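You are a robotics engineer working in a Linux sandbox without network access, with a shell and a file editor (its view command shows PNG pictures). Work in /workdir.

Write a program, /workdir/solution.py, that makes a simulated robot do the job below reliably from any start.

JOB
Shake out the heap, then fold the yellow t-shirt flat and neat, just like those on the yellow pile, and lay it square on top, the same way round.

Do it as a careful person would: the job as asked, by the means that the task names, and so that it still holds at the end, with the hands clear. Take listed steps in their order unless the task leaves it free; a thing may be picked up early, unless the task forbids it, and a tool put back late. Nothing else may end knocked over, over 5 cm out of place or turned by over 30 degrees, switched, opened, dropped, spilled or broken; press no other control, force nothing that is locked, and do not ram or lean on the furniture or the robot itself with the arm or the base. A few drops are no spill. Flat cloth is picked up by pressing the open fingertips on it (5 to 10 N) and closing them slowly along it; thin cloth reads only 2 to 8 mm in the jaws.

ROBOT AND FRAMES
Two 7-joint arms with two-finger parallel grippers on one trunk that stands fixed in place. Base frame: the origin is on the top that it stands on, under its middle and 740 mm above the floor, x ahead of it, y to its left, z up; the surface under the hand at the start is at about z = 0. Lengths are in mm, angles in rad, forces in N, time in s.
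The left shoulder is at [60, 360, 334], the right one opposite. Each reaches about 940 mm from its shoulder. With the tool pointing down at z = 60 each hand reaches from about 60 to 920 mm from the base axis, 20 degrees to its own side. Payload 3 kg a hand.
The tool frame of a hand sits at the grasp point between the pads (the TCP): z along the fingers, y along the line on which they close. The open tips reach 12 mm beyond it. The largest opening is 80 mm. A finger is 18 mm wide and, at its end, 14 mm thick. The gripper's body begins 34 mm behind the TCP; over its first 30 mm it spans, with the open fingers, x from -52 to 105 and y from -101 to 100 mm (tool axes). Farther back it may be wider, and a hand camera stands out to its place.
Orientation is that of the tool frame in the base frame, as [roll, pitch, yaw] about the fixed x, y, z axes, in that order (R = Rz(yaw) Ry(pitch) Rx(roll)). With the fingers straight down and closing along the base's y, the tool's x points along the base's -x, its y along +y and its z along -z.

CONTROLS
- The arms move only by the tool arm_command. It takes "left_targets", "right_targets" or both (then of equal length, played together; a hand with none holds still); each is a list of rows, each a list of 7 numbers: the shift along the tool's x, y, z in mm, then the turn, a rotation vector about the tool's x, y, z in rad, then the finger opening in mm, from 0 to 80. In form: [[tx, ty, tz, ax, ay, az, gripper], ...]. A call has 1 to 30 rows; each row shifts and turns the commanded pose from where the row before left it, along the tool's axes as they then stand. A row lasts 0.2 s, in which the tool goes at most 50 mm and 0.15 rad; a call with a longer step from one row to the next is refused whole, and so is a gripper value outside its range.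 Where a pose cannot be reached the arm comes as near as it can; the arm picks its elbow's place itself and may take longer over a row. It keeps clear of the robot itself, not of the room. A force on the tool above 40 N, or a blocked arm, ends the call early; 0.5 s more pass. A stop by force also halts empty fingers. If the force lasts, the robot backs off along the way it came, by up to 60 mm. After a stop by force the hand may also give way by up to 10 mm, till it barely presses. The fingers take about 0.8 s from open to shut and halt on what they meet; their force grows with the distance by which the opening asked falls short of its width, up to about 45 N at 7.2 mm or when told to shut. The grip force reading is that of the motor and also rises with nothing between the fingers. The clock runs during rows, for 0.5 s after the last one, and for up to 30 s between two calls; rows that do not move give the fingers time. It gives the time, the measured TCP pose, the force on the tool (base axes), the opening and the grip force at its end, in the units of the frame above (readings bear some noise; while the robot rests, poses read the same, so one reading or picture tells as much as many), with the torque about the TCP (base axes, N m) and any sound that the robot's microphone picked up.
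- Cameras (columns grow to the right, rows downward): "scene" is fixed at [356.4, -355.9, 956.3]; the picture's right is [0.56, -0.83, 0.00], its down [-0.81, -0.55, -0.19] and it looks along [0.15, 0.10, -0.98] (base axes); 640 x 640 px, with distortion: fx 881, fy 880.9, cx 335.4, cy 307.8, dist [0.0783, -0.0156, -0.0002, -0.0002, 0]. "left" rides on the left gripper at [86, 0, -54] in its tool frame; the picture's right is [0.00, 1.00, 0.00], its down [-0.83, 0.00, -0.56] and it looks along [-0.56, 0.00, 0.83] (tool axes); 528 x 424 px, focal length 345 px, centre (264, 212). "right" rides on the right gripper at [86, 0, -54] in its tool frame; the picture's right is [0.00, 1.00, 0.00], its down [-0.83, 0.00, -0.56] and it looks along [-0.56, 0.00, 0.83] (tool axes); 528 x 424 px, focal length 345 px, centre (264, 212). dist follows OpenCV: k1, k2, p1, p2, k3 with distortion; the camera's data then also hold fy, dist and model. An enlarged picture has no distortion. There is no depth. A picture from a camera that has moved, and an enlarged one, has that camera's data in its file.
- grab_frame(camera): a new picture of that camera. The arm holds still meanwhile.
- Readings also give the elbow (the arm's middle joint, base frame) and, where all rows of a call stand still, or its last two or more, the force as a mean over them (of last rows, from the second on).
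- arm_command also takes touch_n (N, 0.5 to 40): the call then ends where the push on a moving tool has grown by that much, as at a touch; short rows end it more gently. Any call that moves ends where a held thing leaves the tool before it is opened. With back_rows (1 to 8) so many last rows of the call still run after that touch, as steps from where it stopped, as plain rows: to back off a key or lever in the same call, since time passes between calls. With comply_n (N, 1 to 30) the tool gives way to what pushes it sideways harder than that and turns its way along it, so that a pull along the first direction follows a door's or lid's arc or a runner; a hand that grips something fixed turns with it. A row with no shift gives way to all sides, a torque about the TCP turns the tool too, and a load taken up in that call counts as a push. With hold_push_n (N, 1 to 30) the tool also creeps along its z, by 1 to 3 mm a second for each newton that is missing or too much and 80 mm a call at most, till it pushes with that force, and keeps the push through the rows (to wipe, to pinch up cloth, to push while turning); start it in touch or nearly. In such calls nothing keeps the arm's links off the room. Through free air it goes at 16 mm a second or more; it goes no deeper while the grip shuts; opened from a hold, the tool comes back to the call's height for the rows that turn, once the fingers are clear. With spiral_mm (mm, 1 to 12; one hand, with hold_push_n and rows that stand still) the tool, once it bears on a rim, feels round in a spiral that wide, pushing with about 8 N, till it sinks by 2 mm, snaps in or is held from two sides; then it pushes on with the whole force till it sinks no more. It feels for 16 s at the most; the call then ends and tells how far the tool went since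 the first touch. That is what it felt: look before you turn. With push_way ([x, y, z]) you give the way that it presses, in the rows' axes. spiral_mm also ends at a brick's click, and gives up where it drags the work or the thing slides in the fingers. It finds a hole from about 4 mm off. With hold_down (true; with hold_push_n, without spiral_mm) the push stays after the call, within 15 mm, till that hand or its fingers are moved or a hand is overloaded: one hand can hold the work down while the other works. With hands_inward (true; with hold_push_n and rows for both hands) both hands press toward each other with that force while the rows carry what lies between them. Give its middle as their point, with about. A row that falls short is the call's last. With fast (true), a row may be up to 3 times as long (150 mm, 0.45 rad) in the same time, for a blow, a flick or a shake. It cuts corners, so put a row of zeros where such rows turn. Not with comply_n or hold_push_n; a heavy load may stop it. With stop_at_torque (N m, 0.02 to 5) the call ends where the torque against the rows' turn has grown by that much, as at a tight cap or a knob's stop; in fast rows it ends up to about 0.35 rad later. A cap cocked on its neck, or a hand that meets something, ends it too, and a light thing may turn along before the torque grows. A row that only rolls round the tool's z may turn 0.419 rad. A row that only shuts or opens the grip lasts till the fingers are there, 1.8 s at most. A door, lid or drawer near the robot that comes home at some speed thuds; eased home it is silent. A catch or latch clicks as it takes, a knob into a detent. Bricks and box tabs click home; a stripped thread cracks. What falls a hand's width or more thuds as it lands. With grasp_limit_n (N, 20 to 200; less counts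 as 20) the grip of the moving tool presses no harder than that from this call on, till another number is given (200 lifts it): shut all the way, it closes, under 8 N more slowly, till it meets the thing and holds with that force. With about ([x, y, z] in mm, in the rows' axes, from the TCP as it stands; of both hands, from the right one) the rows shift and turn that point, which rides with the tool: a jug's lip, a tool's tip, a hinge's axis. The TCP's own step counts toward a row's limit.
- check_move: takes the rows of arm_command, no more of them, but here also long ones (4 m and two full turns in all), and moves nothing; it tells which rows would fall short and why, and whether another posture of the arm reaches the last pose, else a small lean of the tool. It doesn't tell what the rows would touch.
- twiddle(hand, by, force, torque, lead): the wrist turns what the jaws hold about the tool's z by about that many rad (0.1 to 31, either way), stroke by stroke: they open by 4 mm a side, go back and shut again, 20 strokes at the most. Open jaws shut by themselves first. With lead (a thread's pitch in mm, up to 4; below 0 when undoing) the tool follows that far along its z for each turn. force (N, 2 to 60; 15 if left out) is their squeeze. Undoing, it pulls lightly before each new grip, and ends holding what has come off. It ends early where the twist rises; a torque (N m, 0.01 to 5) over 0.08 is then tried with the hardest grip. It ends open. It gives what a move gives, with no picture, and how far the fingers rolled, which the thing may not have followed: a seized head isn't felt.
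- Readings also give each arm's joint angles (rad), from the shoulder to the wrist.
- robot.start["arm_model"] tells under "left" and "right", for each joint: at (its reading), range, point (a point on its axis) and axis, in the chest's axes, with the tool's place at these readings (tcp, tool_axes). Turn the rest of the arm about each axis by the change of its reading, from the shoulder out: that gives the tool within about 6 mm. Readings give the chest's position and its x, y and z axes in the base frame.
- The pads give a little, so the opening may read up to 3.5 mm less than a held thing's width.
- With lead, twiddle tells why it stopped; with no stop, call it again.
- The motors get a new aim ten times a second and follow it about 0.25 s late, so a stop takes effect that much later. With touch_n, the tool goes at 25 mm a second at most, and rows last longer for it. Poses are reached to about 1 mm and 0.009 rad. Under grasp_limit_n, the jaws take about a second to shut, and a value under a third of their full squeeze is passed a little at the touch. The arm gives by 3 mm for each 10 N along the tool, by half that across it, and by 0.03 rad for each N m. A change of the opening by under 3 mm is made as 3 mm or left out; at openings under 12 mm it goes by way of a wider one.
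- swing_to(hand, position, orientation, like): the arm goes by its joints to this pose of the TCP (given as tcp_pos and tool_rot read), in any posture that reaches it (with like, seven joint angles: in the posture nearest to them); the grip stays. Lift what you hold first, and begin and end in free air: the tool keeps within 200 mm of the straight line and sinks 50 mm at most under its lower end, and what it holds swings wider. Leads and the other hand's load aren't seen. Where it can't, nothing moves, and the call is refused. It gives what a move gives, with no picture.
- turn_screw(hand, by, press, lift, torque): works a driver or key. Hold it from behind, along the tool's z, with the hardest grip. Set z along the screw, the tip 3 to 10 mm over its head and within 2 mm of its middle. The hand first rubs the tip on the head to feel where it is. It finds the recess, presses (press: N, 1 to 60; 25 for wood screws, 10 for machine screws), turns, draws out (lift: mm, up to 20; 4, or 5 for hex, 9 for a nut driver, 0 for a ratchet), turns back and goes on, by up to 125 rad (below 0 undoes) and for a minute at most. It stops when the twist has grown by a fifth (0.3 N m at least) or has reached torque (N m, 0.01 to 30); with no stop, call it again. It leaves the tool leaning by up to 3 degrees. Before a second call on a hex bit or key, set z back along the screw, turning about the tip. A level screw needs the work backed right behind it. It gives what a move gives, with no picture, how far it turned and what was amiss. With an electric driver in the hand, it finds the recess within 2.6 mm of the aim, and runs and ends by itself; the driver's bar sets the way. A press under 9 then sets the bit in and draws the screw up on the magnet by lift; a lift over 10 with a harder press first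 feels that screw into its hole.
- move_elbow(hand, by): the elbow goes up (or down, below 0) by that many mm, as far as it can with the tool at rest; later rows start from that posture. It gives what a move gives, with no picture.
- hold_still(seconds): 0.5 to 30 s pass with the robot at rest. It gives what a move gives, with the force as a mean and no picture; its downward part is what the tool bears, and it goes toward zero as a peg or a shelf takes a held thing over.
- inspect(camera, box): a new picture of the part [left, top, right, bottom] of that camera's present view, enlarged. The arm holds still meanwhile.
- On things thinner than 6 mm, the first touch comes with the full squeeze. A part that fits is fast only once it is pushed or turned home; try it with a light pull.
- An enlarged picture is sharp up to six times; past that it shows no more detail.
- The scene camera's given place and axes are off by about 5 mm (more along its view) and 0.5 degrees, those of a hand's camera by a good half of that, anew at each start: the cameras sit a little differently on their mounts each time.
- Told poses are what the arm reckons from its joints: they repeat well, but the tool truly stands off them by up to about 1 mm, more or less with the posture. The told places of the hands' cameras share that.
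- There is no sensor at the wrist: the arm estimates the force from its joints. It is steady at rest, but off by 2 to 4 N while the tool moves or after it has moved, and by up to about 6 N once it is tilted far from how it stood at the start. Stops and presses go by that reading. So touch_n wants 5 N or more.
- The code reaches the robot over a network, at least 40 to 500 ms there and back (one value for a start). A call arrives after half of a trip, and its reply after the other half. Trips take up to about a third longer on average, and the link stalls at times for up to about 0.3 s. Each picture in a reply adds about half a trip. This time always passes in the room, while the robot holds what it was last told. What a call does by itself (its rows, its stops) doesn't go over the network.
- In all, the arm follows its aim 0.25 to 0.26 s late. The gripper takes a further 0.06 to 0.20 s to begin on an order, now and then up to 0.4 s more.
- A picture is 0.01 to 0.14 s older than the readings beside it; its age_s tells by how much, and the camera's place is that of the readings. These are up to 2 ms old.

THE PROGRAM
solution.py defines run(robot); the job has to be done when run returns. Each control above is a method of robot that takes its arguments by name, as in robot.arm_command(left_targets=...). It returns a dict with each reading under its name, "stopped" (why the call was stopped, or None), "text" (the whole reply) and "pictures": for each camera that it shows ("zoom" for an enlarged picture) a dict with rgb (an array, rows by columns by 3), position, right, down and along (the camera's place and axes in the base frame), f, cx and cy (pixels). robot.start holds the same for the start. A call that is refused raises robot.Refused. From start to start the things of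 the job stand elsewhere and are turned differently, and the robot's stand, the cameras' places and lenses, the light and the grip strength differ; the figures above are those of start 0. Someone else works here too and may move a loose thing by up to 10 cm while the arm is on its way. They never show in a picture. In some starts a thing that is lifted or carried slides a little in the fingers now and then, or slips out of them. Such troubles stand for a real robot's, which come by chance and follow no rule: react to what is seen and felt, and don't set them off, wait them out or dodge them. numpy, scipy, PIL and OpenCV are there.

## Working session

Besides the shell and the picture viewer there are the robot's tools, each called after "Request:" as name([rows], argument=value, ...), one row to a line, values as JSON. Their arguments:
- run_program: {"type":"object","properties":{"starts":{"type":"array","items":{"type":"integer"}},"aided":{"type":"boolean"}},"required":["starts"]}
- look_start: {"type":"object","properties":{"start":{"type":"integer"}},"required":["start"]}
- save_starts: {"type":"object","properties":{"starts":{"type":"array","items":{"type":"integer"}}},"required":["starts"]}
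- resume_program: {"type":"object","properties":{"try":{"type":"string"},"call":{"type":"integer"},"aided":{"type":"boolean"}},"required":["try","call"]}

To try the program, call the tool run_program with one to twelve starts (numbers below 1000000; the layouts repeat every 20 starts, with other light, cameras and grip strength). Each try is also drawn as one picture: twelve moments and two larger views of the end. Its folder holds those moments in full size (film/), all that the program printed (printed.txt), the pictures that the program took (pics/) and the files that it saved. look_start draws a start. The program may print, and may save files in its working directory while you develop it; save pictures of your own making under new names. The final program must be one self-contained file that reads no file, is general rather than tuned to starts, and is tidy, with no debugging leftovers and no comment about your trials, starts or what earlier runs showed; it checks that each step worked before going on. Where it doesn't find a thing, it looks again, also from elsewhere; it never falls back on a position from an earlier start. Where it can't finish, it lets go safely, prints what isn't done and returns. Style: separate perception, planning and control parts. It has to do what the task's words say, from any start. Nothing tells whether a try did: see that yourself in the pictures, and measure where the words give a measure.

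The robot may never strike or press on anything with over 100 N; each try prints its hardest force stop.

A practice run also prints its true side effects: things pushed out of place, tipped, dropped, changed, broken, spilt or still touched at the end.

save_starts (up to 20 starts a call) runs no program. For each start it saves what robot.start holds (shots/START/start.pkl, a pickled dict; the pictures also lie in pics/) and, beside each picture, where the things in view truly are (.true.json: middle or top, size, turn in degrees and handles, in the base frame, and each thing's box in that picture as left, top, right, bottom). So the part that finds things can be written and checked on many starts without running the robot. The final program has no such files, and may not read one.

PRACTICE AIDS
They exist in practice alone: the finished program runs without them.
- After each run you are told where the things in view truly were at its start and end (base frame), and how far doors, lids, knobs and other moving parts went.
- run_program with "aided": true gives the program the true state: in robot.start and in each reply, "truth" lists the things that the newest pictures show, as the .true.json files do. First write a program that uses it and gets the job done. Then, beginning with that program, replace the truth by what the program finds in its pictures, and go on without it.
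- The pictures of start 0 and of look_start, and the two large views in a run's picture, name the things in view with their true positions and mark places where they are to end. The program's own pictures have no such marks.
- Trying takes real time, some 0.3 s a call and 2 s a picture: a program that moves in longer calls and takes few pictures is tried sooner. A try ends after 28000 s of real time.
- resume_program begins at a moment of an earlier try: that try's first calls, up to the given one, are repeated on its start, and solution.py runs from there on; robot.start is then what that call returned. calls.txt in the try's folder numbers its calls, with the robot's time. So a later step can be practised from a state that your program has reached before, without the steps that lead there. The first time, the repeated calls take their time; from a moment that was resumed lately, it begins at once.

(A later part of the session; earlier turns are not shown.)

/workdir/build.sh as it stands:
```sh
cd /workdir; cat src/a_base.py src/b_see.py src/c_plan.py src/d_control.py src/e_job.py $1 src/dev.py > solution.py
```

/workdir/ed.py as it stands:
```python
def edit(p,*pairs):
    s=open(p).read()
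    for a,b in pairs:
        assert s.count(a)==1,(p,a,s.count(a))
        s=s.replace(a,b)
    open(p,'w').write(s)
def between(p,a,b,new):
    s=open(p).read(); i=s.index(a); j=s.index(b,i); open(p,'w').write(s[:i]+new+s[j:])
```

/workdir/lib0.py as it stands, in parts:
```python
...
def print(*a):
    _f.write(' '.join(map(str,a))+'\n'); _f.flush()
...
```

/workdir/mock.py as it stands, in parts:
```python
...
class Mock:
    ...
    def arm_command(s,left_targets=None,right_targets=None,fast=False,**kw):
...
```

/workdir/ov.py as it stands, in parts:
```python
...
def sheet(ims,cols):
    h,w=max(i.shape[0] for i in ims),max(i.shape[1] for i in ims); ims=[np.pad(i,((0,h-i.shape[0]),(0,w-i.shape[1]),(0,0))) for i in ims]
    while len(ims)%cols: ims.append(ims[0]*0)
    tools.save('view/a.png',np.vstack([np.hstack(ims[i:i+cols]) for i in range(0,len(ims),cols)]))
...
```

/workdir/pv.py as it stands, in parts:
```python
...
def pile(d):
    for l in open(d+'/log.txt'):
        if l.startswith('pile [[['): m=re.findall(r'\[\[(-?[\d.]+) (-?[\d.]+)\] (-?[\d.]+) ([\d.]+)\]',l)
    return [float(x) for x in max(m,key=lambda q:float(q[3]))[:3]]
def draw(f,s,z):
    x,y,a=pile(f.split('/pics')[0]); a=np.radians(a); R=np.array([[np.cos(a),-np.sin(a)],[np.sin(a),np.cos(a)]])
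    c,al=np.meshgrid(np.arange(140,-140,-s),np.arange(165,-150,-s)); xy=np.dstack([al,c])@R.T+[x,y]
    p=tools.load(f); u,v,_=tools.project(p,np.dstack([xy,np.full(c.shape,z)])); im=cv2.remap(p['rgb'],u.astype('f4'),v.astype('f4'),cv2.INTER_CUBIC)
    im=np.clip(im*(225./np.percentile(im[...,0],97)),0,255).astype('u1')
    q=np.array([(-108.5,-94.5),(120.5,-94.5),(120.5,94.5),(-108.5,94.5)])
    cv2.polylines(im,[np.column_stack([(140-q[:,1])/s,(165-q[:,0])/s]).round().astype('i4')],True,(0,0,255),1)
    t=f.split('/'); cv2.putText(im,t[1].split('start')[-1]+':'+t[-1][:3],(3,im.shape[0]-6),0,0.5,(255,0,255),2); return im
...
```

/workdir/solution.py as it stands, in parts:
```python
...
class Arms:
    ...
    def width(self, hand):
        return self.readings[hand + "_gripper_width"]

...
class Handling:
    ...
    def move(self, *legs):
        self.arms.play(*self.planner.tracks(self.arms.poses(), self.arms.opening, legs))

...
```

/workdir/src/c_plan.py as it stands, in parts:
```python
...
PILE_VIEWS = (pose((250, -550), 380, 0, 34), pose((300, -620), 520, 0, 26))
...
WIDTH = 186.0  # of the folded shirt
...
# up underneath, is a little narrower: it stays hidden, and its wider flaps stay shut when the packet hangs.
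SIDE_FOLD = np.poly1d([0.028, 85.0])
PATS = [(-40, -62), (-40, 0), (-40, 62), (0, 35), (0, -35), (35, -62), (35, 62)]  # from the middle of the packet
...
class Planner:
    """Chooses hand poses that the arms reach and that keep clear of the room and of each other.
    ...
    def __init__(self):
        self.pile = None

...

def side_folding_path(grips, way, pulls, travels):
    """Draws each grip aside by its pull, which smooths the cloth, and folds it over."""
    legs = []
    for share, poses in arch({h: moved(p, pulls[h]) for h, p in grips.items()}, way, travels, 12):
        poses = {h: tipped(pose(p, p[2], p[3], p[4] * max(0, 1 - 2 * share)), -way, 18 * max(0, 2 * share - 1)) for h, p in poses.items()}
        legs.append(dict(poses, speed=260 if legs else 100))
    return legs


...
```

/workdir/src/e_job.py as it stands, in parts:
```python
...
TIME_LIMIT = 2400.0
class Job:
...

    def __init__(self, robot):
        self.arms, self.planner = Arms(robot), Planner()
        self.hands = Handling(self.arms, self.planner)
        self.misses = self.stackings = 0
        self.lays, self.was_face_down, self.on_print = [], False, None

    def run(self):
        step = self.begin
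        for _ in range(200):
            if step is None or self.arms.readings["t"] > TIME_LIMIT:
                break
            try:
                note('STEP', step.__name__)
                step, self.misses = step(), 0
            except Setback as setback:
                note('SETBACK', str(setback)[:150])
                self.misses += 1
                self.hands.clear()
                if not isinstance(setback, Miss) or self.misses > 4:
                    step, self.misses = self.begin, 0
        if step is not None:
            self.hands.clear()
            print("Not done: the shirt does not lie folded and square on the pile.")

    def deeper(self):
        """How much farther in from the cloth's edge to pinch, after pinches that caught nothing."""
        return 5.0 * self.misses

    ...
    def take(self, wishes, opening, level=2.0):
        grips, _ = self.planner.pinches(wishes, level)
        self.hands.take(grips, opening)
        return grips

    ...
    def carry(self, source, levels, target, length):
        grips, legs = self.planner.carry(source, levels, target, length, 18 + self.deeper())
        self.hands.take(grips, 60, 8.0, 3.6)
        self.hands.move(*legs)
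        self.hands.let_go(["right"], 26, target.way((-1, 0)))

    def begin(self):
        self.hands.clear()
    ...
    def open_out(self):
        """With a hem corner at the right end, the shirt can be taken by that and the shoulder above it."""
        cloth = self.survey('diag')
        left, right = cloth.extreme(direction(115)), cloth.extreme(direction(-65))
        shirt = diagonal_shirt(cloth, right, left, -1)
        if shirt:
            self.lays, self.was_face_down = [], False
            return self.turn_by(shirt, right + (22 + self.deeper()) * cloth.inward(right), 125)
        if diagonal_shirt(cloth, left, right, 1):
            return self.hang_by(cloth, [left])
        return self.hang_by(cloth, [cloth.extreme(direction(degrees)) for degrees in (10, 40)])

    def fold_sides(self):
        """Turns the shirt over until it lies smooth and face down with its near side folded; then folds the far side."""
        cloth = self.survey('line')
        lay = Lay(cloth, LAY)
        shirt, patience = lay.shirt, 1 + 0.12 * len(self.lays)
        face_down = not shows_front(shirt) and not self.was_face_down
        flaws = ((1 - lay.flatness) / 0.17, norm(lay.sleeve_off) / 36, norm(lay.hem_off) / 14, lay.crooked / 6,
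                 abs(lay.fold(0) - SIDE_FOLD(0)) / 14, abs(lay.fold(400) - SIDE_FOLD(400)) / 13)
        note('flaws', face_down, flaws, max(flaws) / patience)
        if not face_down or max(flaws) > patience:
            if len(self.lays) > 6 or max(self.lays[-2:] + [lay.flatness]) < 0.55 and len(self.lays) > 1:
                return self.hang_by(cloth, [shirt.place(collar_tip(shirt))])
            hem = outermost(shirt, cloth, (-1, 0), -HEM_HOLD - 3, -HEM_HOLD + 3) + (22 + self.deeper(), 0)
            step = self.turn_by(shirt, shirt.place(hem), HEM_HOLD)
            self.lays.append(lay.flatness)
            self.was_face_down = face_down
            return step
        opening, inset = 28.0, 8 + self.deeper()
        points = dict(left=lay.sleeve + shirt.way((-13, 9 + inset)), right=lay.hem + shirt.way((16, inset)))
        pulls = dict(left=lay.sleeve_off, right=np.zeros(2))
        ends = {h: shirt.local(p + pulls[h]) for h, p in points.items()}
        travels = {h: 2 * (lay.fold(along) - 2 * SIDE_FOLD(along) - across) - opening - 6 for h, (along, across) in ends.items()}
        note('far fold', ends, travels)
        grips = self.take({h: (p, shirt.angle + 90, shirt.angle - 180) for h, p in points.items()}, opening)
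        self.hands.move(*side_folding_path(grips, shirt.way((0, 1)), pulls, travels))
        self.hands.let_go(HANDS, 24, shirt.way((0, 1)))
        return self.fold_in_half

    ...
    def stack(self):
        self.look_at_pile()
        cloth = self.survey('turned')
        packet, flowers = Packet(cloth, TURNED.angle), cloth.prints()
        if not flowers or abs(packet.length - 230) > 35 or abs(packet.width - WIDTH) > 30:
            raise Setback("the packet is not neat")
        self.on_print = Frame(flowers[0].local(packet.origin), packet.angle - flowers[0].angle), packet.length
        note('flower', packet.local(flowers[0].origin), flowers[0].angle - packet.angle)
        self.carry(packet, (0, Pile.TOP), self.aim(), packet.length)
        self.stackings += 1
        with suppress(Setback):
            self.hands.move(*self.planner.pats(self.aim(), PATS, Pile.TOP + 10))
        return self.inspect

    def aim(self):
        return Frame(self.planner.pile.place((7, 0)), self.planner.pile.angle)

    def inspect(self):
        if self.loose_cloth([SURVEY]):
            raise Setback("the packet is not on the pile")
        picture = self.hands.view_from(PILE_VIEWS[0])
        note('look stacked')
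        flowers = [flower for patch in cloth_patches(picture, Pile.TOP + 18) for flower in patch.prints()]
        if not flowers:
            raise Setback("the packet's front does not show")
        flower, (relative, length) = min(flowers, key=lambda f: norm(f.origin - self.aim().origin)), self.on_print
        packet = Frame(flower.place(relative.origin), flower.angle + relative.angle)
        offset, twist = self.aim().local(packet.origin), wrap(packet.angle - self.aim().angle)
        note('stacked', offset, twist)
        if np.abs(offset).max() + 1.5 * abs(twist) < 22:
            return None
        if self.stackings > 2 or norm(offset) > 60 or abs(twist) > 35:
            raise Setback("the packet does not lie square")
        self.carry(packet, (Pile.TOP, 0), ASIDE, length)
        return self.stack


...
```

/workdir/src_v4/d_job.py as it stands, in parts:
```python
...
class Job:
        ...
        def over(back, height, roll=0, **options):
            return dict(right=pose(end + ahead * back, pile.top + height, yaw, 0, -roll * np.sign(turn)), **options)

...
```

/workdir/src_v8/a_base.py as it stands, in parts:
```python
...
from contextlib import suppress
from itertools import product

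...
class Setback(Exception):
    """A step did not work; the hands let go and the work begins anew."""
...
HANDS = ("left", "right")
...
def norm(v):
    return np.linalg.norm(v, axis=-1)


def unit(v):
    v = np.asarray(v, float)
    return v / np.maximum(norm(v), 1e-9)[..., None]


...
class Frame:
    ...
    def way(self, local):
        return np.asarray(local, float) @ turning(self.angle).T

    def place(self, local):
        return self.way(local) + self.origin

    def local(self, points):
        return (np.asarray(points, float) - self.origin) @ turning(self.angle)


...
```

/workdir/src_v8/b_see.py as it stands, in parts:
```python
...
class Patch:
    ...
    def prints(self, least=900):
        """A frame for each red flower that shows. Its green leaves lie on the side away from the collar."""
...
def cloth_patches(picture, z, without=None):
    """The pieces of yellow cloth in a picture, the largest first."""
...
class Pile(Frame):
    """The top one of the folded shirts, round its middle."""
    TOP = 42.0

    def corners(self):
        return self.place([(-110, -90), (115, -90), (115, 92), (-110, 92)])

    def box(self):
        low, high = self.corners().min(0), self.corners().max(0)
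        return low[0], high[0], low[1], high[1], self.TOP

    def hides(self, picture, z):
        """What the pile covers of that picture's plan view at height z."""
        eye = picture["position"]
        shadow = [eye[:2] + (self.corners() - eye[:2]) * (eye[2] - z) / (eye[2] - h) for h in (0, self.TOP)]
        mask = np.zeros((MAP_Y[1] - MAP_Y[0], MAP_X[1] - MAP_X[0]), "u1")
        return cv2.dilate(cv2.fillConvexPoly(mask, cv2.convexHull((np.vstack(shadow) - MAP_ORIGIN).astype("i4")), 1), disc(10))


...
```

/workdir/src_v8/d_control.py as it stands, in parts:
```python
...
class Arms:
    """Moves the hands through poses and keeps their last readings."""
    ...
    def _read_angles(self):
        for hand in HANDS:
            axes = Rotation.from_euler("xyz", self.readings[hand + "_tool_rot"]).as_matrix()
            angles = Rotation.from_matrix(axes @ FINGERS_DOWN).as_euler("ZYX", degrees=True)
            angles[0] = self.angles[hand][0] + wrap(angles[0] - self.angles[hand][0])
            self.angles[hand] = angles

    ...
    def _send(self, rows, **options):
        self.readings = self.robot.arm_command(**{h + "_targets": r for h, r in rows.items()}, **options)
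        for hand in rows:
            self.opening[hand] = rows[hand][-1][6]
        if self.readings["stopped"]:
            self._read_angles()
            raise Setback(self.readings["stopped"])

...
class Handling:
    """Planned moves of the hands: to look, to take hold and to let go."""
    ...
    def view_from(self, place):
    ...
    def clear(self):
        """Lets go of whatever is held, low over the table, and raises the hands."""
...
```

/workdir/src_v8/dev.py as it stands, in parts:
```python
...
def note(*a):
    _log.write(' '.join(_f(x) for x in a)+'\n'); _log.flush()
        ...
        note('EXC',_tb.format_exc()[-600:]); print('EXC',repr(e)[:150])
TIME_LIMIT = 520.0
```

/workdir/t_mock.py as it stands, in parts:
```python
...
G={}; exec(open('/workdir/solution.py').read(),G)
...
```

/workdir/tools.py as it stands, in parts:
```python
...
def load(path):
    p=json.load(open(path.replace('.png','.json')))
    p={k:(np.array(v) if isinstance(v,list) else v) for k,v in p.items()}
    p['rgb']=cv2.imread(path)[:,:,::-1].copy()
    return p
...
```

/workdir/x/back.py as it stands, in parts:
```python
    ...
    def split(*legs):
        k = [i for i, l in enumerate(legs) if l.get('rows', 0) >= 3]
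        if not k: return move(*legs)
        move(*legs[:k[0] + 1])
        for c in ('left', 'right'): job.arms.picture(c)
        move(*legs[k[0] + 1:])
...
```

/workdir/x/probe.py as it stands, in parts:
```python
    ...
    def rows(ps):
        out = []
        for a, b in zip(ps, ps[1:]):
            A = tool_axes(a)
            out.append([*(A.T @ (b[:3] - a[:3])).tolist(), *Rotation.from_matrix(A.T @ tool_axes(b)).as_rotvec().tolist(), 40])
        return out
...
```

```bash
cd /workdir; python3 - <<'E'
from ed import *
edit('src/c_plan.py',
('SIDE_FOLD = np.poly1d([0.028, 85.0])','SIDE_FOLD = np.poly1d([0.036, 83.5])'),
('''def side_folding_path(grips''','''def far_fold(lay, inset):
    """For each hand: where to pinch the far side, how to pull it smooth, and how far to take it over.
    Most of the pull slides the whole shirt, and the near fold with it."""
    shirt, pull = lay.shirt, min(norm(lay.sleeve_off), 35)
    points = dict(left=lay.sleeve + shirt.way((-13, 9 + inset)), right=lay.hem + shirt.way((16, inset)))
    pulls = dict(left=pull * unit(lay.sleeve_off), right=np.zeros(2))
    ends = {h: shirt.local(points[h] + pulls[h]) for h in HANDS}
    return points, pulls, {h: max(40, 2 * (lay.fold(along) - 0.75 * pull - 2 * SIDE_FOLD(along) - across)) for h, (along, across) in ends.items()}


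def side_folding_path(grips'''))
edit('src/d_control.py',
('''        self.readings = self.robot.arm_command(**{h + "_targets": r for h, r in rows.items()}, **options)
''','''        try:
            self.readings = self.robot.arm_command(**{h + "_targets": r for h, r in rows.items()}, **options)
        except self.robot.Refused as refusal:
            self._read_angles()
            raise Setback(str(refusal)) from None
'''))
edit('src/b_see.py',
('''    TOP = 42.0
''','''    TOP = 42.0
    SIZE = np.array([229.0, 189.0])
'''))
open('src/b_see.py','a').write('''

def find_stacked(picture, aim):
    """The flower that lies nearest to this frame, and how far the cloth under it reaches beyond a pile that lies there."""
    flowers = [(flower, patch) for patch in cloth_patches(picture, Pile.TOP + 20) for flower in patch.prints()]
    if not flowers:
        raise Setback("the packet's front does not show")
    flower, patch = min(flowers, key=lambda found: norm(found[0].origin - aim.origin))
    return flower, (np.abs(aim.local(patch.outline)) - Pile.SIZE / 2).max()
''')
p='src/e_job.py'
between(p,'    def __init__(self, robot):','    def deeper','''    def __init__(self, robot):
        self.arms, self.planner = Arms(robot), Planner()
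        self.hands = Handling(self.arms, self.planner)
        self.misses = self.stackings = self.rejects = 0
        self.lays, self.was_face_down, self.on_print = [], False, None
        self.far_ways = cycle([(10, 40), (65,)])

    def run(self):
        step, trouble = self.begin, "it would not open out"
        for _ in range(300):
            if step is None:
                return
            if step in (self.begin, self.stretch_out) and self.arms.readings["t"] > TIME_LIMIT:
                break
            try:
                note('STEP', step.__name__)
                step, self.misses = step(), 0
            except Setback as setback:
                note('SETBACK', str(setback)[:150])
                trouble, self.misses = str(setback), self.misses + 1
                self.hands.clear()
                if not isinstance(setback, Miss) or self.misses > 4:
                    step, self.misses = self.begin, 0
        self.hands.clear()
        print("Not done: the shirt does not lie folded and square on the pile. Last trouble:", trouble)

''')
edit(p,('self.hands.take(grips, 60, 8.0, 3.6)','self.hands.take(grips, 60, 8.0, 3.0)'),
('for degrees in (10, 40)])','for degrees in next(self.far_ways)])'),
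('norm(lay.sleeve_off) / 36','norm(lay.sleeve_off) / 46'),
('''        opening, inset = 28.0, 8 + self.deeper()
        points = dict(left=lay.sleeve + shirt.way((-13, 9 + inset)), right=lay.hem + shirt.way((16, inset)))
        pulls = dict(left=lay.sleeve_off, right=np.zeros(2))
        ends = {h: shirt.local(p + pulls[h]) for h, p in points.items()}
        travels = {h: 2 * (lay.fold(along) - 2 * SIDE_FOLD(along) - across) - opening - 6 for h, (along, across) in ends.items()}
        note('far fold', ends, travels)
        grips = self.take({h: (p, shirt.angle + 90, shirt.angle - 180) for h, p in points.items()}, opening)
''','''        points, pulls, travels = far_fold(lay, 8 + self.deeper())
        note('far fold', pulls, travels)
        grips = self.take({h: (p, shirt.angle + 90, shirt.angle - 180) for h, p in points.items()}, 28)
'''),
('''        if not flowers or abs(packet.length - 230) > 35 or abs(packet.width - WIDTH) > 30:
            raise Setback("the packet is not neat")
''','''        if not flowers:
            raise Setback("the packet's front does not show")
        flaws = (*np.abs((packet.length, packet.width) - Pile.SIZE - 4) / 21, packet.sticks_out / 17,
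                 abs(packet.local(flowers[0].origin)[1]) / 20, (1 - packet.fullness) / 0.13)
        note('neat', flaws)
        if max(flaws) > 1 + 0.1 * self.rejects:
            self.rejects += 1
            raise Setback("the packet is not neat")
'''),
('''        picture = self.hands.view_from(PILE_VIEWS[0])
        note('look stacked')
        flowers = [flower for patch in cloth_patches(picture, Pile.TOP + 18) for flower in patch.prints()]
        if not flowers:
            raise Setback("the packet's front does not show")
        flower, (relative, length) = min(flowers, key=lambda f: norm(f.origin - self.aim().origin)), self.on_print
''','''        flower, overhang = find_stacked(self.hands.view_from(PILE_VIEWS[0]), self.aim())
        note('look stacked')
        relative, length = self.on_print
'''),
("note('stacked', offset, twist)","note('stacked', offset, twist, overhang)"),
("1.5 * abs(twist) < 22:","1.5 * abs(twist) < 22 and overhang < 24:"))
edit('src/a_base.py',('from itertools import product','from itertools import cycle, product'))
E
sed -i 's/^TIME_LIMIT = 520.0/TIME_LIMIT = 520.0/' src/dev.py; sh build.sh; cat > t_st.py <<'E'
import tools,numpy as np,glob
from ov import G
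from pv import pile
for d in ('023_start42','024_start45','026_start42','028_start42'):
    d='runs/'+d; x,y,a=pile(d); P=G['Pile']((x,y),a); aim=G['Frame'](P.place((7,0)),a)
    for f in sorted(glob.glob(d+'/pics/*_right.png')):
        p=tools.load(f)
        if abs(p['position'][0]-209)<25 and abs(p['position'][1]+550)<20:
            try: fl,o=G['find_stacked'](p,aim); print(f,aim.local(fl.origin).round(),round(fl.angle-a),round(o))
            except G['Setback'] as e: print(f,e)
E
python3 t_st.py; python3 t_mock.py 2 | tail -30
```

```text
runs/023_start42/pics/098_right.png [-11.   6.] 4 -3
runs/023_start42/pics/124_right.png [-10.   6.] 4 -3
runs/023_start42/pics/142_right.png [15. -5.] -3 8
runs/024_start45/pics/098_right.png [-10.   5.] 4 -1
runs/024_start45/pics/125_right.png [-10.   6.] 4 -1
runs/024_start45/pics/143_right.png [ 0. -2.] 3 8
runs/026_start42/pics/098_right.png [-11.   6.] 3 -3
runs/026_start42/pics/137_right.png [-10.   6.] 3 -3
runs/026_start42/pics/150_right.png [13.  4.] 1 17
runs/026_start42/pics/157_right.png [13.  6.] 2 17
runs/026_start42/pics/163_right.png [14.  5.] 2 17
runs/028_start42/pics/135_right.png [-10.   6.] 3 -4
runs/028_start42/pics/148_right.png [10.  2.] 4 2
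runs/028_start42/pics/155_right.png [9. 2.] 4 2
runs/028_start42/pics/161_right.png [9. 2.] 4 2
grips {right:[180 -583 65 -80 30 9.00]}
carry plan 0.80 -16 [337 -346 23 -60 24 9.00] [426 -557 288 -91 23 -21] [171 -588 71 -83 24 -0.00] [1 0 6] [0.58 0.00 0.07]
grips {right:[337 -346 23 -60 24 9.00]}
time 231.29999999999995 34.244170904159546
   SWING right [-0.34 -0.16  0.52  1.76  0.19  2.1   0.2 ] -> [ 0.11 -0.14  0.11  1.76  0.15  2.09  0.25]
grips {right:[401 -354 14.30 -5.26 0.00 0.00]}
grips {left:[273 -44 14.30 -84 0.00 0.00] right:[559 -430 15.17 -52 -6.00 0.00]}
grips {left:[470 -74 17.15 -152 30 0.00] right:[367 -425 15.17 73 6.00 0.00]}
   SWING right [-0.52 -0.18  0.68  1.76  0.2   2.11  0.17] -> [ 0.11 -0.14  0.11  1.76  0.15  2.09  0.25]
grips {left:[305 -7.76 14.30 -58 0.00 0.00] right:[497 -318 14.30 -58 0.00 0.00]}
far fold {left:[0.07 0.51] right:[0.00 0.00]} {left:263 right:117}
grips {left:[455 13.96 15.17 -25 -6.00 0.00] right:[556 -283 14.30 -55 0.00 0.00]}
   SWING right [-1.28  0.72  1.98  1.76 -0.21  2.11  0.87] -> [ 0.11 -0.14  0.11  1.76  0.15  2.09  0.25]
half fold {left:284 right:286}
grips {left:[488 -301 16.78 -133 -22 0.00] right:[368 -385 16.48 35 18.00 0.00]}
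  plan 15 strain [0.00 0.57 0.41 0.77 0.00 0.00 1.08] at 10 lean [0.00 0.00]
grips {left:[392 -153 23 -145 -22 -6.00] right:[268 -239 23 35 22 6.00]}
  plan 20 strain [0.00 0.00 0.00 0.47 0.00 0.00 0.92] at 19 lean [10.64 7.70]
  plan 41 strain [0.00 0.00 0.93 0.50 0.00 0.00 0.90] at 27 lean [0.00 0.00]
   SWING left [ 0.66 -0.4  -0.31  2.24 -0.12  1.29 -0.12] -> [ 0.3  -0.38 -0.    2.24 -0.    1.28 -0.22]
   SWING right [-0.36 -0.16  0.53  1.76  0.19  2.1   0.19] -> [ 0.11 -0.14  0.11  1.76  0.15  2.09  0.25]
carry plan 0.80 -7 [337 -347 23 -60 33 9.00] [277 -523 288 -91 31 -22] [24 -573 71 -79 33 0.00] [16 0 0] [0.76 0.00 0.00]
grips {right:[337 -347 23 -60 33 9.00]}
   SWING right [-0.4  -0.17  0.57  1.76  0.19  2.11  0.19] -> [ 0.11 -0.14  0.11  1.76  0.15  2.09  0.25]
carry plan 0.80 -4 [33 -566 65 -76 36 9.00] [610 -325 246 -98 34 -23] [353 -347 29 -85 36 0.00] [3 0 0] [0.62 0.00 0.47]
grips {right:[33 -566 65 -76 36 9.00]}
carry plan 0.80 -7 [337 -347 23 -60 33 9.00] [277 -523 288 -91 31 -22] [24 -573 71 -79 33 0.00] [16 0 0] [0.76 0.00 0.00]
grips {right:[337 -347 23 -60 33 9.00]}
   SWING right [-0.42 -0.17  0.59  1.76  0.2   2.11  0.18] -> [ 0.11 -0.14  0.11  1.76  0.15  2.09  0.25]
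time 217.5 18.665443897247314
```

```bash
cd /workdir; python3 - <<'E'
from ed import *
edit('src/e_job.py',('''        self.hands.move(*legs)
''','''        self.hands.move(*legs)
        if self.arms.width("right") < 1.0:
            raise Setback("the packet has slipped out")
'''),('overhang < 24','overhang < 22'))
E
sh build.sh; python3 t_mock.py 1 | tail -3; sh build.sh; tail -2 solution.py; rm -rf src_v8; cp -r src src_v8
```

```text
carry plan 0.80 -16 [337 -346 23 -60 24 9.00] [426 -557 288 -91 23 -21] [171 -588 71 -83 24 -0.00] [1 0 6] [0.58 0.00 0.07]
grips {right:[337 -346 23 -60 24 9.00]}
time 231.29999999999995 19.61305570602417
        note('EXC',_tb.format_exc()[-600:]); print('EXC',repr(e)[:150])
TIME_LIMIT = 520.0
```

Request:
run_program(starts=[52,53,54,55,56,57,58,59,60,61,62,63], aided=true)

```text
start 52: the program ran to its end; ended at 530 s after 198 calls; force stops 0; side effects: none; picture: runs/029_start52/film.png
truly, at the start (base frame, mm): yellow t-shirt middle [333.0, -354.0, 35.0], its own corners (two of the hem, then the upper outer ends) [[377.0, -362.0, 1.0], [327.0, -382.0, 2.0], [218.0, -364.0, 1.0], [373.0, -297.0, 1.0]], the middle of its top edge [304.0, -354.0, 56.0], 18% lying open; caddy leaflet middle [624.0, 35.0, 133.0], turned -90.0 degrees; folded yellow t-shirt middle [181.0, -586.0, 31.0], turned -78.0 degrees; folded yellow t-shirt middle [191.0, -574.0, 10.0], turned -80.0 degrees; checked cloth middle [545.0, -604.0, 18.0], its own corners [[558.0, -573.0, 1.0], [454.0, -569.0, 37.0], [487.0, -541.0, 25.0], [600.0, -737.0, 6.0]], 30% lying open; teal caddy middle [245.0, 135.0, 13.0], turned -90.0 degrees
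truly, at the end (base frame, mm): yellow t-shirt middle [395.0, -231.0, 14.0], its own corners (two of the hem, then the upper outer ends) [[455.0, -258.0, 2.0], [578.0, -396.0, 2.0], [370.0, -193.0, 1.0], [268.0, -140.0, 1.0]], the middle of its top edge [357.0, -57.0, 9.0], 44% lying open; checked cloth middle [545.0, -604.0, 18.0], its own corners [[558.0, -573.0, 1.0], [454.0, -569.0, 37.0], [487.0, -541.0, 25.0], [600.0, -737.0, 6.0]], 30% lying open; caddy leaflet middle [624.0, 35.0, 133.0], turned -90.0 degrees
Not done: the shirt does not lie folded and square on the pile. Last trouble: no room for the arms

start 53: the program ran to its end; ended at 542 s after 187 calls; force stops 0; side effects: none; picture: runs/029_start53/film.png
truly, at the start (base frame, mm): yellow t-shirt middle [333.0, -355.0, 35.0], its own corners (two of the hem, then the upper outer ends) [[377.0, -362.0, 1.0], [327.0, -382.0, 2.0], [217.0, -365.0, 1.0], [373.0, -297.0, 1.0]], the middle of its top edge [303.0, -354.0, 56.0], 18% lying open; caddy leaflet middle [624.0, 35.0, 133.0], turned -90.0 degrees; folded yellow t-shirt middle [180.0, -582.0, 31.0], turned -84.0 degrees; folded yellow t-shirt middle [192.0, -573.0, 10.0], turned -86.0 degrees; checked cloth middle [545.0, -605.0, 18.0], its own corners [[558.0, -573.0, 1.0], [453.0, -569.0, 37.0], [486.0, -541.0, 25.0], [600.0, -737.0, 6.0]], 30% lying open
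truly, at the end (base frame, mm): yellow t-shirt middle [415.0, -234.0, 14.0], its own corners (two of the hem, then the upper outer ends) [[360.0, -325.0, 2.0], [527.0, -435.0, 3.0], [368.0, -172.0, 22.0], [401.0, -22.0, 10.0]], the middle of its top edge [298.0, -151.0, 6.0], 44% lying open; checked cloth middle [545.0, -605.0, 18.0], its own corners [[558.0, -573.0, 1.0], [453.0, -569.0, 37.0], [486.0, -541.0, 25.0], [600.0, -737.0, 6.0]], 30% lying open; caddy leaflet middle [624.0, 35.0, 133.0], turned -90.0 degrees
Not done: the shirt does not lie folded and square on the pile. Last trouble: the packet's front does not show

start 54: the program ran to its end; ended at 565 s after 209 calls; force stops 0; side effects: none; picture: runs/029_start54/film.png
truly, at the start (base frame, mm): yellow t-shirt middle [333.0, -354.0, 35.0], its own corners (two of the hem, then the upper outer ends) [[377.0, -362.0, 1.0], [327.0, -382.0, 2.0], [218.0, -364.0, 1.0], [373.0, -297.0, 1.0]], the middle of its top edge [304.0, -354.0, 56.0], 18% lying open; caddy leaflet middle [624.0, 35.0, 133.0], turned -90.0 degrees; checked cloth middle [545.0, -604.0, 18.0], its own corners [[558.0, -573.0, 1.0], [454.0, -569.0, 37.0], [487.0, -541.0, 25.0], [600.0, -737.0, 6.0]], 30% lying open
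truly, at the end (base frame, mm): yellow t-shirt middle [379.0, -234.0, 16.0], its own corners (two of the hem, then the upper outer ends) [[579.0, -440.0, 4.0], [466.0, -235.0, 4.0], [200.0, -89.0, 1.0], [405.0, -212.0, 1.0]], the middle of its top edge [327.0, -148.0, 2.0], 36% lying open; checked cloth middle [545.0, -604.0, 18.0], its own corners [[558.0, -573.0, 1.0], [454.0, -569.0, 37.0], [487.0, -541.0, 25.0], [600.0, -737.0, 6.0]], 30% lying open; caddy leaflet middle [624.0, 35.0, 133.0], turned -90.0 degrees
Not done: the shirt does not lie folded and square on the pile. Last trouble: the shirt does not lie flat

start 55: the program ran to its end; ended at 644 s after 208 calls; force stops 0; side effects: none; picture: runs/029_start55/film.png
truly, at the start (base frame, mm): yellow t-shirt middle [311.0, -352.0, 32.0], its own corners (two of the hem, then the upper outer ends) [[316.0, -431.0, 1.0], [307.0, -359.0, 1.0], [409.0, -302.0, 1.0], [234.0, -407.0, 1.0]], the middle of its top edge [333.0, -268.0, 5.0], 20% lying open; caddy leaflet middle [624.0, 35.0, 133.0], turned -90.0 degrees; folded yellow t-shirt middle [157.0, -598.0, 31.0], turned -94.0 degrees; folded yellow t-shirt middle [167.0, -599.0, 10.0], turned -97.0 degrees; checked cloth middle [545.0, -604.0, 18.0], its own corners [[558.0, -573.0, 1.0], [454.0, -569.0, 37.0], [487.0, -541.0, 25.0], [600.0, -737.0, 6.0]], 30% lying open
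truly, at the end (base frame, mm): yellow t-shirt middle [169.0, -602.0, 54.0], its own corners (two of the hem, then the upper outer ends) [[285.0, -612.0, 34.0], [245.0, -624.0, 53.0], [221.0, -566.0, 64.0], [230.0, -621.0, 54.0]], the middle of its top edge [273.0, -613.0, 52.0], 27% lying open; folded yellow t-shirt middle [157.0, -598.0, 31.0], turned -94.0 degrees; folded yellow t-shirt middle [167.0, -599.0, 10.0], turned -97.0 degrees; caddy leaflet middle [624.0, 35.0, 133.0], turned -90.0 degrees

start 56: the program ran to its end; ended at 550 s after 200 calls; force stops 0; side effects: none; picture: runs/029_start56/film.png
truly, at the start (base frame, mm): yellow t-shirt middle [333.0, -354.0, 35.0], its own corners (two of the hem, then the upper outer ends) [[377.0, -362.0, 1.0], [327.0, -382.0, 2.0], [218.0, -364.0, 1.0], [373.0, -297.0, 1.0]], the middle of its top edge [304.0, -354.0, 56.0], 18% lying open; caddy leaflet middle [624.0, 35.0, 133.0], turned -90.0 degrees; checked cloth middle [545.0, -604.0, 18.0], its own corners [[558.0, -573.0, 1.0], [454.0, -569.0, 37.0], [487.0, -541.0, 25.0], [600.0, -737.0, 6.0]], 30% lying open
truly, at the end (base frame, mm): yellow t-shirt middle [388.0, -246.0, 12.0], its own corners (two of the hem, then the upper outer ends) [[277.0, -61.0, 12.0], [395.0, -187.0, 2.0], [575.0, -443.0, 5.0], [258.0, -117.0, 1.0]], the middle of its top edge [440.0, -299.0, 2.0], 45% lying open; checked cloth middle [545.0, -604.0, 18.0], its own corners [[558.0, -573.0, 1.0], [454.0, -569.0, 37.0], [487.0, -541.0, 25.0], [600.0, -737.0, 6.0]], 30% lying open; caddy leaflet middle [624.0, 35.0, 133.0], turned -90.0 degrees
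Not done: the shirt does not lie folded and square on the pile. Last trouble: no room for the arms

start 57: the program ran to its end; ended at 561 s after 183 calls; force stops 1, the hardest at 40 N; side effects: none; picture: runs/029_start57/film.png
truly, at the start (base frame, mm): yellow t-shirt middle [311.0, -352.0, 32.0], its own corners (two of the hem, then the upper outer ends) [[316.0, -431.0, 1.0], [307.0, -359.0, 1.0], [409.0, -302.0, 1.0], [234.0, -407.0, 1.0]], the middle of its top edge [333.0, -268.0, 5.0], 20% lying open; caddy leaflet middle [624.0, 35.0, 133.0], turned -90.0 degrees; checked cloth middle [545.0, -604.0, 18.0], its own corners [[558.0, -573.0, 1.0], [454.0, -569.0, 37.0], [487.0, -541.0, 25.0], [600.0, -737.0, 6.0]], 30% lying open; teal caddy middle [245.0, 135.0, 13.0], turned -90.0 degrees; folded yellow t-shirt middle [101.0, -568.0, 31.0], turned -94.0 degrees; folded yellow t-shirt middle [111.0, -569.0, 10.0], turned -97.0 degrees
truly, at the end (base frame, mm): yellow t-shirt middle [388.0, -246.0, 16.0], its own corners (two of the hem, then the upper outer ends) [[581.0, -441.0, 8.0], [404.0, -321.0, 2.0], [296.0, -86.0, 6.0], [398.0, -183.0, 5.0]], the middle of its top edge [259.0, -139.0, 28.0], 33% lying open; checked cloth middle [545.0, -604.0, 18.0], its own corners [[558.0, -573.0, 1.0], [454.0, -569.0, 37.0], [487.0, -541.0, 25.0], [600.0, -737.0, 6.0]], 30% lying open; caddy leaflet middle [624.0, 35.0, 133.0], turned -90.0 degrees
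Not done: the shirt does not lie folded and square on the pile. Last trouble: stopped in row 26 (right hand): the force on the tool passed its limit at 40 N (the readings are from after the stop); the commanded pose is now the measured one

start 58: the program ran to its end; ended at 781 s after 251 calls; force stops 0; side effects: none; picture: runs/029_start58/film.png
truly, at the start (base frame, mm): yellow t-shirt middle [329.0, -358.0, 32.0], its own corners (two of the hem, then the upper outer ends) [[325.0, -279.0, 1.0], [334.0, -351.0, 1.0], [231.0, -407.0, 1.0], [406.0, -303.0, 1.0]], the middle of its top edge [307.0, -442.0, 5.0], 20% lying open; caddy leaflet middle [624.0, 35.0, 133.0], turned -90.0 degrees; folded yellow t-shirt middle [113.0, -587.0, 31.0], turned -96.0 degrees; folded yellow t-shirt middle [123.0, -589.0, 10.0], turned -98.0 degrees; checked cloth middle [545.0, -605.0, 18.0], its own corners [[558.0, -573.0, 1.0], [453.0, -569.0, 37.0], [486.0, -541.0, 25.0], [600.0, -737.0, 6.0]], 30% lying open
truly, at the end (base frame, mm): yellow t-shirt middle [108.0, -584.0, 58.0], its own corners (two of the hem, then the upper outer ends) [[163.0, -536.0, 43.0], [161.0, -609.0, 43.0], [193.0, -549.0, 52.0], [147.0, -588.0, 52.0]], the middle of its top edge [229.0, -591.0, 42.0], 28% lying open; folded yellow t-shirt middle [123.0, -589.0, 10.0], turned -98.0 degrees; caddy leaflet middle [624.0, 35.0, 133.0], turned -90.0 degrees

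start 59: the program ran to its end; ended at 525 s after 203 calls; force stops 1, the hardest at 40 N; side effects: none; picture: runs/029_start59/film.png
truly, at the start (base frame, mm): yellow t-shirt middle [333.0, -354.0, 35.0], its own corners (two of the hem, then the upper outer ends) [[377.0, -362.0, 1.0], [327.0, -382.0, 2.0], [218.0, -364.0, 1.0], [373.0, -297.0, 1.0]], the middle of its top edge [304.0, -354.0, 56.0], 18% lying open; caddy leaflet middle [624.0, 35.0, 133.0], turned -90.0 degrees; checked cloth middle [545.0, -604.0, 18.0], its own corners [[558.0, -573.0, 1.0], [454.0, -569.0, 37.0], [487.0, -541.0, 25.0], [600.0, -737.0, 6.0]], 30% lying open
truly, at the end (base frame, mm): yellow t-shirt middle [384.0, -247.0, 14.0], its own corners (two of the hem, then the upper outer ends) [[583.0, -441.0, 8.0], [485.0, -244.0, 13.0], [232.0, -135.0, 1.0], [393.0, -175.0, 62.0]], the middle of its top edge [362.0, -88.0, 2.0], 43% lying open; checked cloth middle [545.0, -604.0, 18.0], its own corners [[558.0, -573.0, 1.0], [454.0, -569.0, 37.0], [487.0, -541.0, 25.0], [600.0, -737.0, 6.0]], 30% lying open; caddy leaflet middle [624.0, 35.0, 133.0], turned -90.0 degrees
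Not done: the shirt does not lie folded and square on the pile. Last trouble: no room for the arms

start 60: the program ran to its end; ended at 503 s after 161 calls; force stops 3, the hardest at 40 N; side effects: none; picture: runs/029_start60/film.png
truly, at the start (base frame, mm): yellow t-shirt middle [333.0, -354.0, 35.0], its own corners (two of the hem, then the upper outer ends) [[377.0, -362.0, 1.0], [327.0, -382.0, 2.0], [218.0, -364.0, 1.0], [373.0, -297.0, 1.0]], the middle of its top edge [304.0, -354.0, 56.0], 18% lying open; caddy leaflet middle [624.0, 35.0, 133.0], turned -90.0 degrees; folded yellow t-shirt middle [192.0, -587.0, 31.0], turned -97.0 degrees; folded yellow t-shirt middle [201.0, -590.0, 10.0], turned -99.0 degrees; checked cloth middle [545.0, -604.0, 18.0], its own corners [[558.0, -573.0, 1.0], [454.0, -569.0, 37.0], [487.0, -541.0, 25.0], [600.0, -737.0, 6.0]], 30% lying open
truly, at the end (base frame, mm): yellow t-shirt middle [202.0, -590.0, 55.0], its own corners (two of the hem, then the upper outer ends) [[268.0, -573.0, 56.0], [245.0, -616.0, 44.0], [256.0, -564.0, 57.0], [310.0, -493.0, 11.0]], the middle of its top edge [308.0, -598.0, 40.0], 28% lying open; folded yellow t-shirt middle [192.0, -587.0, 31.0], turned -97.0 degrees; folded yellow t-shirt middle [201.0, -590.0, 10.0], turned -99.0 degrees; caddy leaflet middle [624.0, 35.0, 133.0], turned -90.0 degrees

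start 61: the program ran to its end; ended at 327 s after 107 calls; force stops 0; side effects: none; picture: runs/029_start61/film.png
truly, at the start (base frame, mm): yellow t-shirt middle [307.0, -355.0, 35.0], its own corners (two of the hem, then the upper outer ends) [[263.0, -348.0, 1.0], [313.0, -328.0, 2.0], [423.0, -345.0, 1.0], [268.0, -413.0, 1.0]], the middle of its top edge [337.0, -355.0, 56.0], 18% lying open; caddy leaflet middle [624.0, 35.0, 133.0], turned -90.0 degrees; checked cloth middle [545.0, -604.0, 18.0], its own corners [[558.0, -573.0, 1.0], [454.0, -569.0, 37.0], [487.0, -541.0, 25.0], [600.0, -737.0, 6.0]], 30% lying open; folded yellow t-shirt middle [241.0, -606.0, 31.0], turned -86.0 degrees; folded yellow t-shirt middle [254.0, -600.0, 10.0], turned -89.0 degrees
truly, at the end (base frame, mm): yellow t-shirt middle [248.0, -607.0, 55.0], its own corners (two of the hem, then the upper outer ends) [[358.0, -565.0, 39.0], [354.0, -628.0, 43.0], [323.0, -573.0, 63.0], [294.0, -617.0, 56.0]], the middle of its top edge [349.0, -589.0, 60.0], 27% lying open; folded yellow t-shirt middle [241.0, -606.0, 31.0], turned -86.0 degrees; folded yellow t-shirt middle [254.0, -600.0, 10.0], turned -89.0 degrees; caddy leaflet middle [624.0, 35.0, 133.0], turned -90.0 degrees

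start 62: the program ran to its end; ended at 673 s after 233 calls; force stops 1, the hardest at 40 N; side effects: none; picture: runs/029_start62/film.png
truly, at the start (base frame, mm): yellow t-shirt middle [311.0, -352.0, 32.0], its own corners (two of the hem, then the upper outer ends) [[316.0, -431.0, 1.0], [307.0, -359.0, 1.0], [409.0, -302.0, 1.0], [234.0, -407.0, 1.0]], the middle of its top edge [333.0, -268.0, 5.0], 20% lying open; caddy leaflet middle [624.0, 35.0, 133.0], turned -90.0 degrees; checked cloth middle [545.0, -604.0, 18.0], its own corners [[558.0, -573.0, 1.0], [454.0, -569.0, 37.0], [487.0, -541.0, 25.0], [600.0, -737.0, 6.0]], 30% lying open; teal caddy middle [245.0, 135.0, 13.0], turned -90.0 degrees; folded yellow t-shirt middle [252.0, -580.0, 31.0], turned -83.0 degrees; folded yellow t-shirt middle [264.0, -570.0, 10.0], turned -86.0 degrees
truly, at the end (base frame, mm): yellow t-shirt middle [592.0, -383.0, 46.0], its own corners (two of the hem, then the upper outer ends) [[597.0, -351.0, 2.0], [577.0, -419.0, 5.0], [591.0, -354.0, 14.0], [568.0, -413.0, 32.0]], the middle of its top edge [625.0, -378.0, 1.0], 13% lying open; caddy leaflet middle [624.0, 35.0, 133.0], turned -90.0 degrees; checked cloth middle [545.0, -604.0, 18.0], its own corners [[558.0, -573.0, 1.0], [454.0, -569.0, 37.0], [487.0, -541.0, 25.0], [600.0, -737.0, 6.0]], 30% lying open
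Not done: the shirt does not lie folded and square on the pile. Last trouble: stopped in row 22 (right hand): the force on the tool passed its limit at 40 N (the readings are from after the stop); the commanded pose is now the measured one

start 63: the program ran to its end; ended at 571 s after 187 calls; force stops 0; side effects: none; picture: runs/029_start63/film.png
truly, at the start (base frame, mm): yellow t-shirt middle [329.0, -358.0, 32.0], its own corners (two of the hem, then the upper outer ends) [[325.0, -279.0, 1.0], [334.0, -351.0, 1.0], [231.0, -407.0, 1.0], [406.0, -303.0, 1.0]], the middle of its top edge [307.0, -442.0, 5.0], 20% lying open; caddy leaflet middle [624.0, 35.0, 133.0], turned -90.0 degrees; checked cloth middle [545.0, -604.0, 18.0], its own corners [[558.0, -573.0, 1.0], [454.0, -569.0, 37.0], [487.0, -541.0, 25.0], [600.0, -737.0, 6.0]], 30% lying open; folded yellow t-shirt middle [220.0, -592.0, 31.0], turned -90.0 degrees; folded yellow t-shirt middle [230.0, -589.0, 10.0], turned -92.0 degrees
truly, at the end (base frame, mm): yellow t-shirt middle [231.0, -586.0, 57.0], its own corners (two of the hem, then the upper outer ends) [[308.0, -558.0, 43.0], [273.0, -591.0, 43.0], [298.0, -550.0, 53.0], [271.0, -599.0, 49.0]], the middle of its top edge [325.0, -560.0, 43.0], 24% lying open; folded yellow t-shirt middle [220.0, -592.0, 31.0], turned -90.0 degrees; folded yellow t-shirt middle [230.0, -589.0, 10.0], turned -92.0 degrees; caddy leaflet middle [624.0, 35.0, 133.0], turned -90.0 degrees
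Not done: the shirt does not lie folded and square on the pile. Last trouble: the packet's front does not show
```

```bash
cd /workdir; cat > steps.py <<'E'
import re,sys,glob
run=sys.argv[1]; ks=sys.argv[2:] or sorted((d.split('start')[-1] for d in glob.glob(f'runs/{run}_start*')),key=int)
N=dict(stretch_out='S',open_out='O',fold_sides='F',shake_out='H',fold_in_half='HALF',turn_face_up='FLIP',stack='STACK',inspect='INSP',begin='B')
for k in ks:
    t=0; out=[]
    for l in open(f'runs/{run}_start{k}/log.txt'):
        m=re.match(r' #\d+ t=([\d.]+)',l); w=l.split()
        if m: t=float(m[1])
        if l.startswith('STEP'): out.append('%s%d'%(N.get(w[1],w[1]),t))
        if l.startswith('SETBACK'): out.append('!<'+l[8:62].strip()+'>')
        if l.startswith('SOFT'): out.append('soft<'+l[5:50].strip()+'>')
        if l.startswith('flaws'): out.append('('+w[1][0]+w[-1][:3]+')')
        if l.startswith('packet'): out.append('[%sx%s o%.0f f%s]'%(w[5],w[6],float(w[8]),w[10]))
        if l.startswith('neat') or l.startswith('stacked') or l.startswith('EXC'): out.append(l.strip())
    print(k+':',' '.join(out)+'\n')
E
python3 steps.py 029
```

```text
52: B0 H5 S28 !<no room for the arms> B35 H40 S63 !<no room for the arms> B70 H75 S99 !<no room for the arms> B106 H111 S141 S172 O198 S227 O256 F292 (F1.3) F326 (T1.9) F365 (F0.7) F400 (T0.6) HALF430 [433x176 o10 f0.99] !<no room for the arms> B443 H448 S469 O497

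53: B0 H5 S28 S53 O80 S106 S132 S160 S188 S216 O245 F284 (F4.0) F323 (T0.3) HALF347 [432x171 o8 f0.99] soft<the left hand fell short> FLIP378 [233x177 o2 f0.95] STACK416 [249x190 o5 f0.94] neat [0.75 0.15 0.27 0.37 0.49] INSP462 !<the packet's front does not show> B472 H479 lift_off_pile487 S512

54: B0 H5 S25 S49 S76 O99 S127 O157 S179 S208 !<no room for the arms> B214 H218 S243 O274 S300 S324 O344 S370 S399 O428 F467 !<the shirt does not lie flat> B477 H482 S504 O530

55: B0 H5 S33 O67 S93 O118 F153 (F2.0) F191 (T0.7) HALF210 [433x184 o9 f0.97] FLIP241 [225x194 o2 f0.93] STACK274 [232x199 o6 f0.94] neat [0.07 0.30 0.33 0.73 0.45] INSP315 !<the packet's front does not show> B326 H332 lift_off_pile338 S363 S387 O415 F459 (F2.3) F495 (T0.5) HALF522 [428x175 o10 f0.99] FLIP557 [215x181 o1 f0.94] STACK595 [219x195 o7 f0.95] neat [0.68 0.10 0.41 0.21 0.39] INSP637 stacked [-2.26 -4.93] -5.02 7.81

56: B0 H6 S33 !<no room for the arms> B40 H46 S69 !<no room for the arms> B77 H82 S107 S137 S163 O189 S219 O243 S275 S299 S322 !<no room for the arms> B329 H334 S362 O391 S420 O447 S471 S496 S519

57: B0 H9 S34 O63 S90 O119 F158 (F4.3) F196 (T0.8) HALF220 [430x175 o10 f0.99] FLIP247 [220x183 o6 f0.95] STACK287 [228x191 o8 f0.94] neat [0.25 0.11 0.48 0.16 0.42] INSP321 stacked [-14.24 -5.88] -7.77 2.05 !<stopped in row 26 (right hand): the force on the tool> B352 H358 S381 S407 S440 O464 S492 O529

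58: B0 H5 S27 S54 O87 F126 (T4.3) F164 (F0.7) F202 (T0.8) HALF220 [427x198 o13 f0.97] FLIP249 [226x212 o7 f0.93] STACK284 [234x210 o9 f0.95] neat [0.04 0.82 0.53 1.31 0.39] !<the packet is not neat> B295 H300 S322 S344 O367 S395 O419 S442 O472 F519 (F5.2) F562 (T2.7) F602 (F0.9) F642 (T0.8) HALF663 [427x175 o17 f0.99] FLIP693 [233x189 o8 f0.95] STACK740 [245x202 o8 f0.93] neat [0.57 0.41 0.46 0.70 0.52] INSP775 stacked [-4.37 1.43] -0.41 9.74

59: B0 H5 S30 S56 O79 S103 O132 F170 (F2.0) F202 (T1.1) F233 (F0.6) F262 (T0.6) HALF284 [434x181 o6 f0.98] FLIP314 [225x190 o3 f0.94] STACK350 [236x202 o5 f0.93] neat [0.13 0.45 0.29 0.26 0.52] INSP383 !<the packet's front does not show> B393 H399 lift_off_pile405 S424 S446 S466 !<no room for the arms> B472 H477 S498

60: B0 H5 S29 S56 S78 S103 O126 S153 O183 F219 (T3.2) F254 (F1.5) F293 (T1.3) F333 (F1.1) F364 (T0.8) HALF391 [428x181 o12 f0.98] FLIP419 [223x195 o8 f0.92] STACK458 [219x208 o8 f0.93] neat [0.67 0.69 0.50 0.94 0.56] INSP497 stacked [1.87 -4.56] -2.95 11.28

61: B0 H5 S31 O64 S90 O120 F154 (F4.5) F193 (T0.6) HALF217 [439x186 o13 f0.98] FLIP243 [215x198 o10 f0.95] STACK281 [225x207 o10 f0.94] neat [0.39 0.68 0.61 0.08 0.46] INSP321 stacked [-0.72 -0.25] -5.59 17.83

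62: B0 H5 S31 O62 S92 O120 F157 (F3.0) F197 (T0.7) HALF220 [428x185 o10 f0.99] !<no room for the arms> B233 H238 S262 O288 S314 O339 S362 O388 S414 O445 F485 (F3.4) F517 (T0.7) HALF540 [432x179 o8 f0.98] FLIP569 [215x183 o3 f0.95] STACK603 [230x189 o8 f0.94] neat [0.13 0.20 0.48 0.23 0.49] INSP644 stacked [-11.37 5.40] 7.86 8.13 !<stopped in row 22 (right hand): the force on the tool>

63: B0 H5 S33 !<no room for the arms> B41 H46 S73 S100 O128 S151 S177 S207 O228 F267 (T4.5) F302 (F1.7) F338 (T1.1) F377 (F1.0) F416 (T0.7) HALF440 [424x167 o15 f0.99] FLIP471 [217x186 o2 f0.94] STACK513 [221x188 o6 f0.95] neat [0.59 0.26 0.34 0.15 0.36] INSP556 !<the packet's front does not show>
```

```bash
cd /workdir; cat seq.py; cat > ins.py <<'E'
"""ins.py run starts: the turned packet and what the pile looked like after each carry"""
import sys,re,numpy as np,cv2,tools,glob,ov,pv,seq
run=sys.argv[1]; ims=[]
for k in sys.argv[2].split(','):
    d=f'runs/{run}_start{k}'; pics=sorted(f for f in glob.glob(d+'/pics/*_right.png') if '/000_' not in f); n=-1; step=None; seen=0
    for l in open(d+'/log.txt'):
        if l.startswith('STEP'): step=l.split()[1]; seen=0
        if re.match(r' #\d+ (TRUE|PIC) right',l):
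            n+=1; seen+=1
            if step=='stack' and seen==2: last=pics[n]
            if step=='inspect' and seen==2:
                ims+=[cv2.rotate(ov.draw(last,1.05,'turned',15),cv2.ROTATE_90_CLOCKWISE),pv.draw(pics[n],1.05,58)]
ov.sheet(ims,6)
E
grep -c TRUE runs/029_start53/log.txt; ls runs/029_start53/pics/*_right.png | wc -l; python3 ins.py 029 53,55,57,58,59,60,61,62,63
```

```text
"""seq.py run names scale last starts...: plan views of the surveys with these names"""
import sys,re,surv,tools,numpy as np,cv2
def looks(d):
    out=[];n=-1;V=surv.views(d)
    for l in open(d+'/log.txt'):
        if re.match(r' #\d+ (TRUE|PIC) right',l): n+=1
        if l.startswith('look ') and n<len(V): out.append((l.split()[1],V[n]))
    return out
if __name__=='__main__':
    run,names,s=sys.argv[1],sys.argv[2].split(','),float(sys.argv[3]); last=int(sys.argv[4])
    rows=[]
    for k in sys.argv[5:]:
        d=f'runs/{run}_start{k}'
        rows.append([surv.pv(f,s,box=(90,650,-500,110)) for name,f in looks(d) if name in names][-last:])
    surv.sheet(rows)
25
26
```

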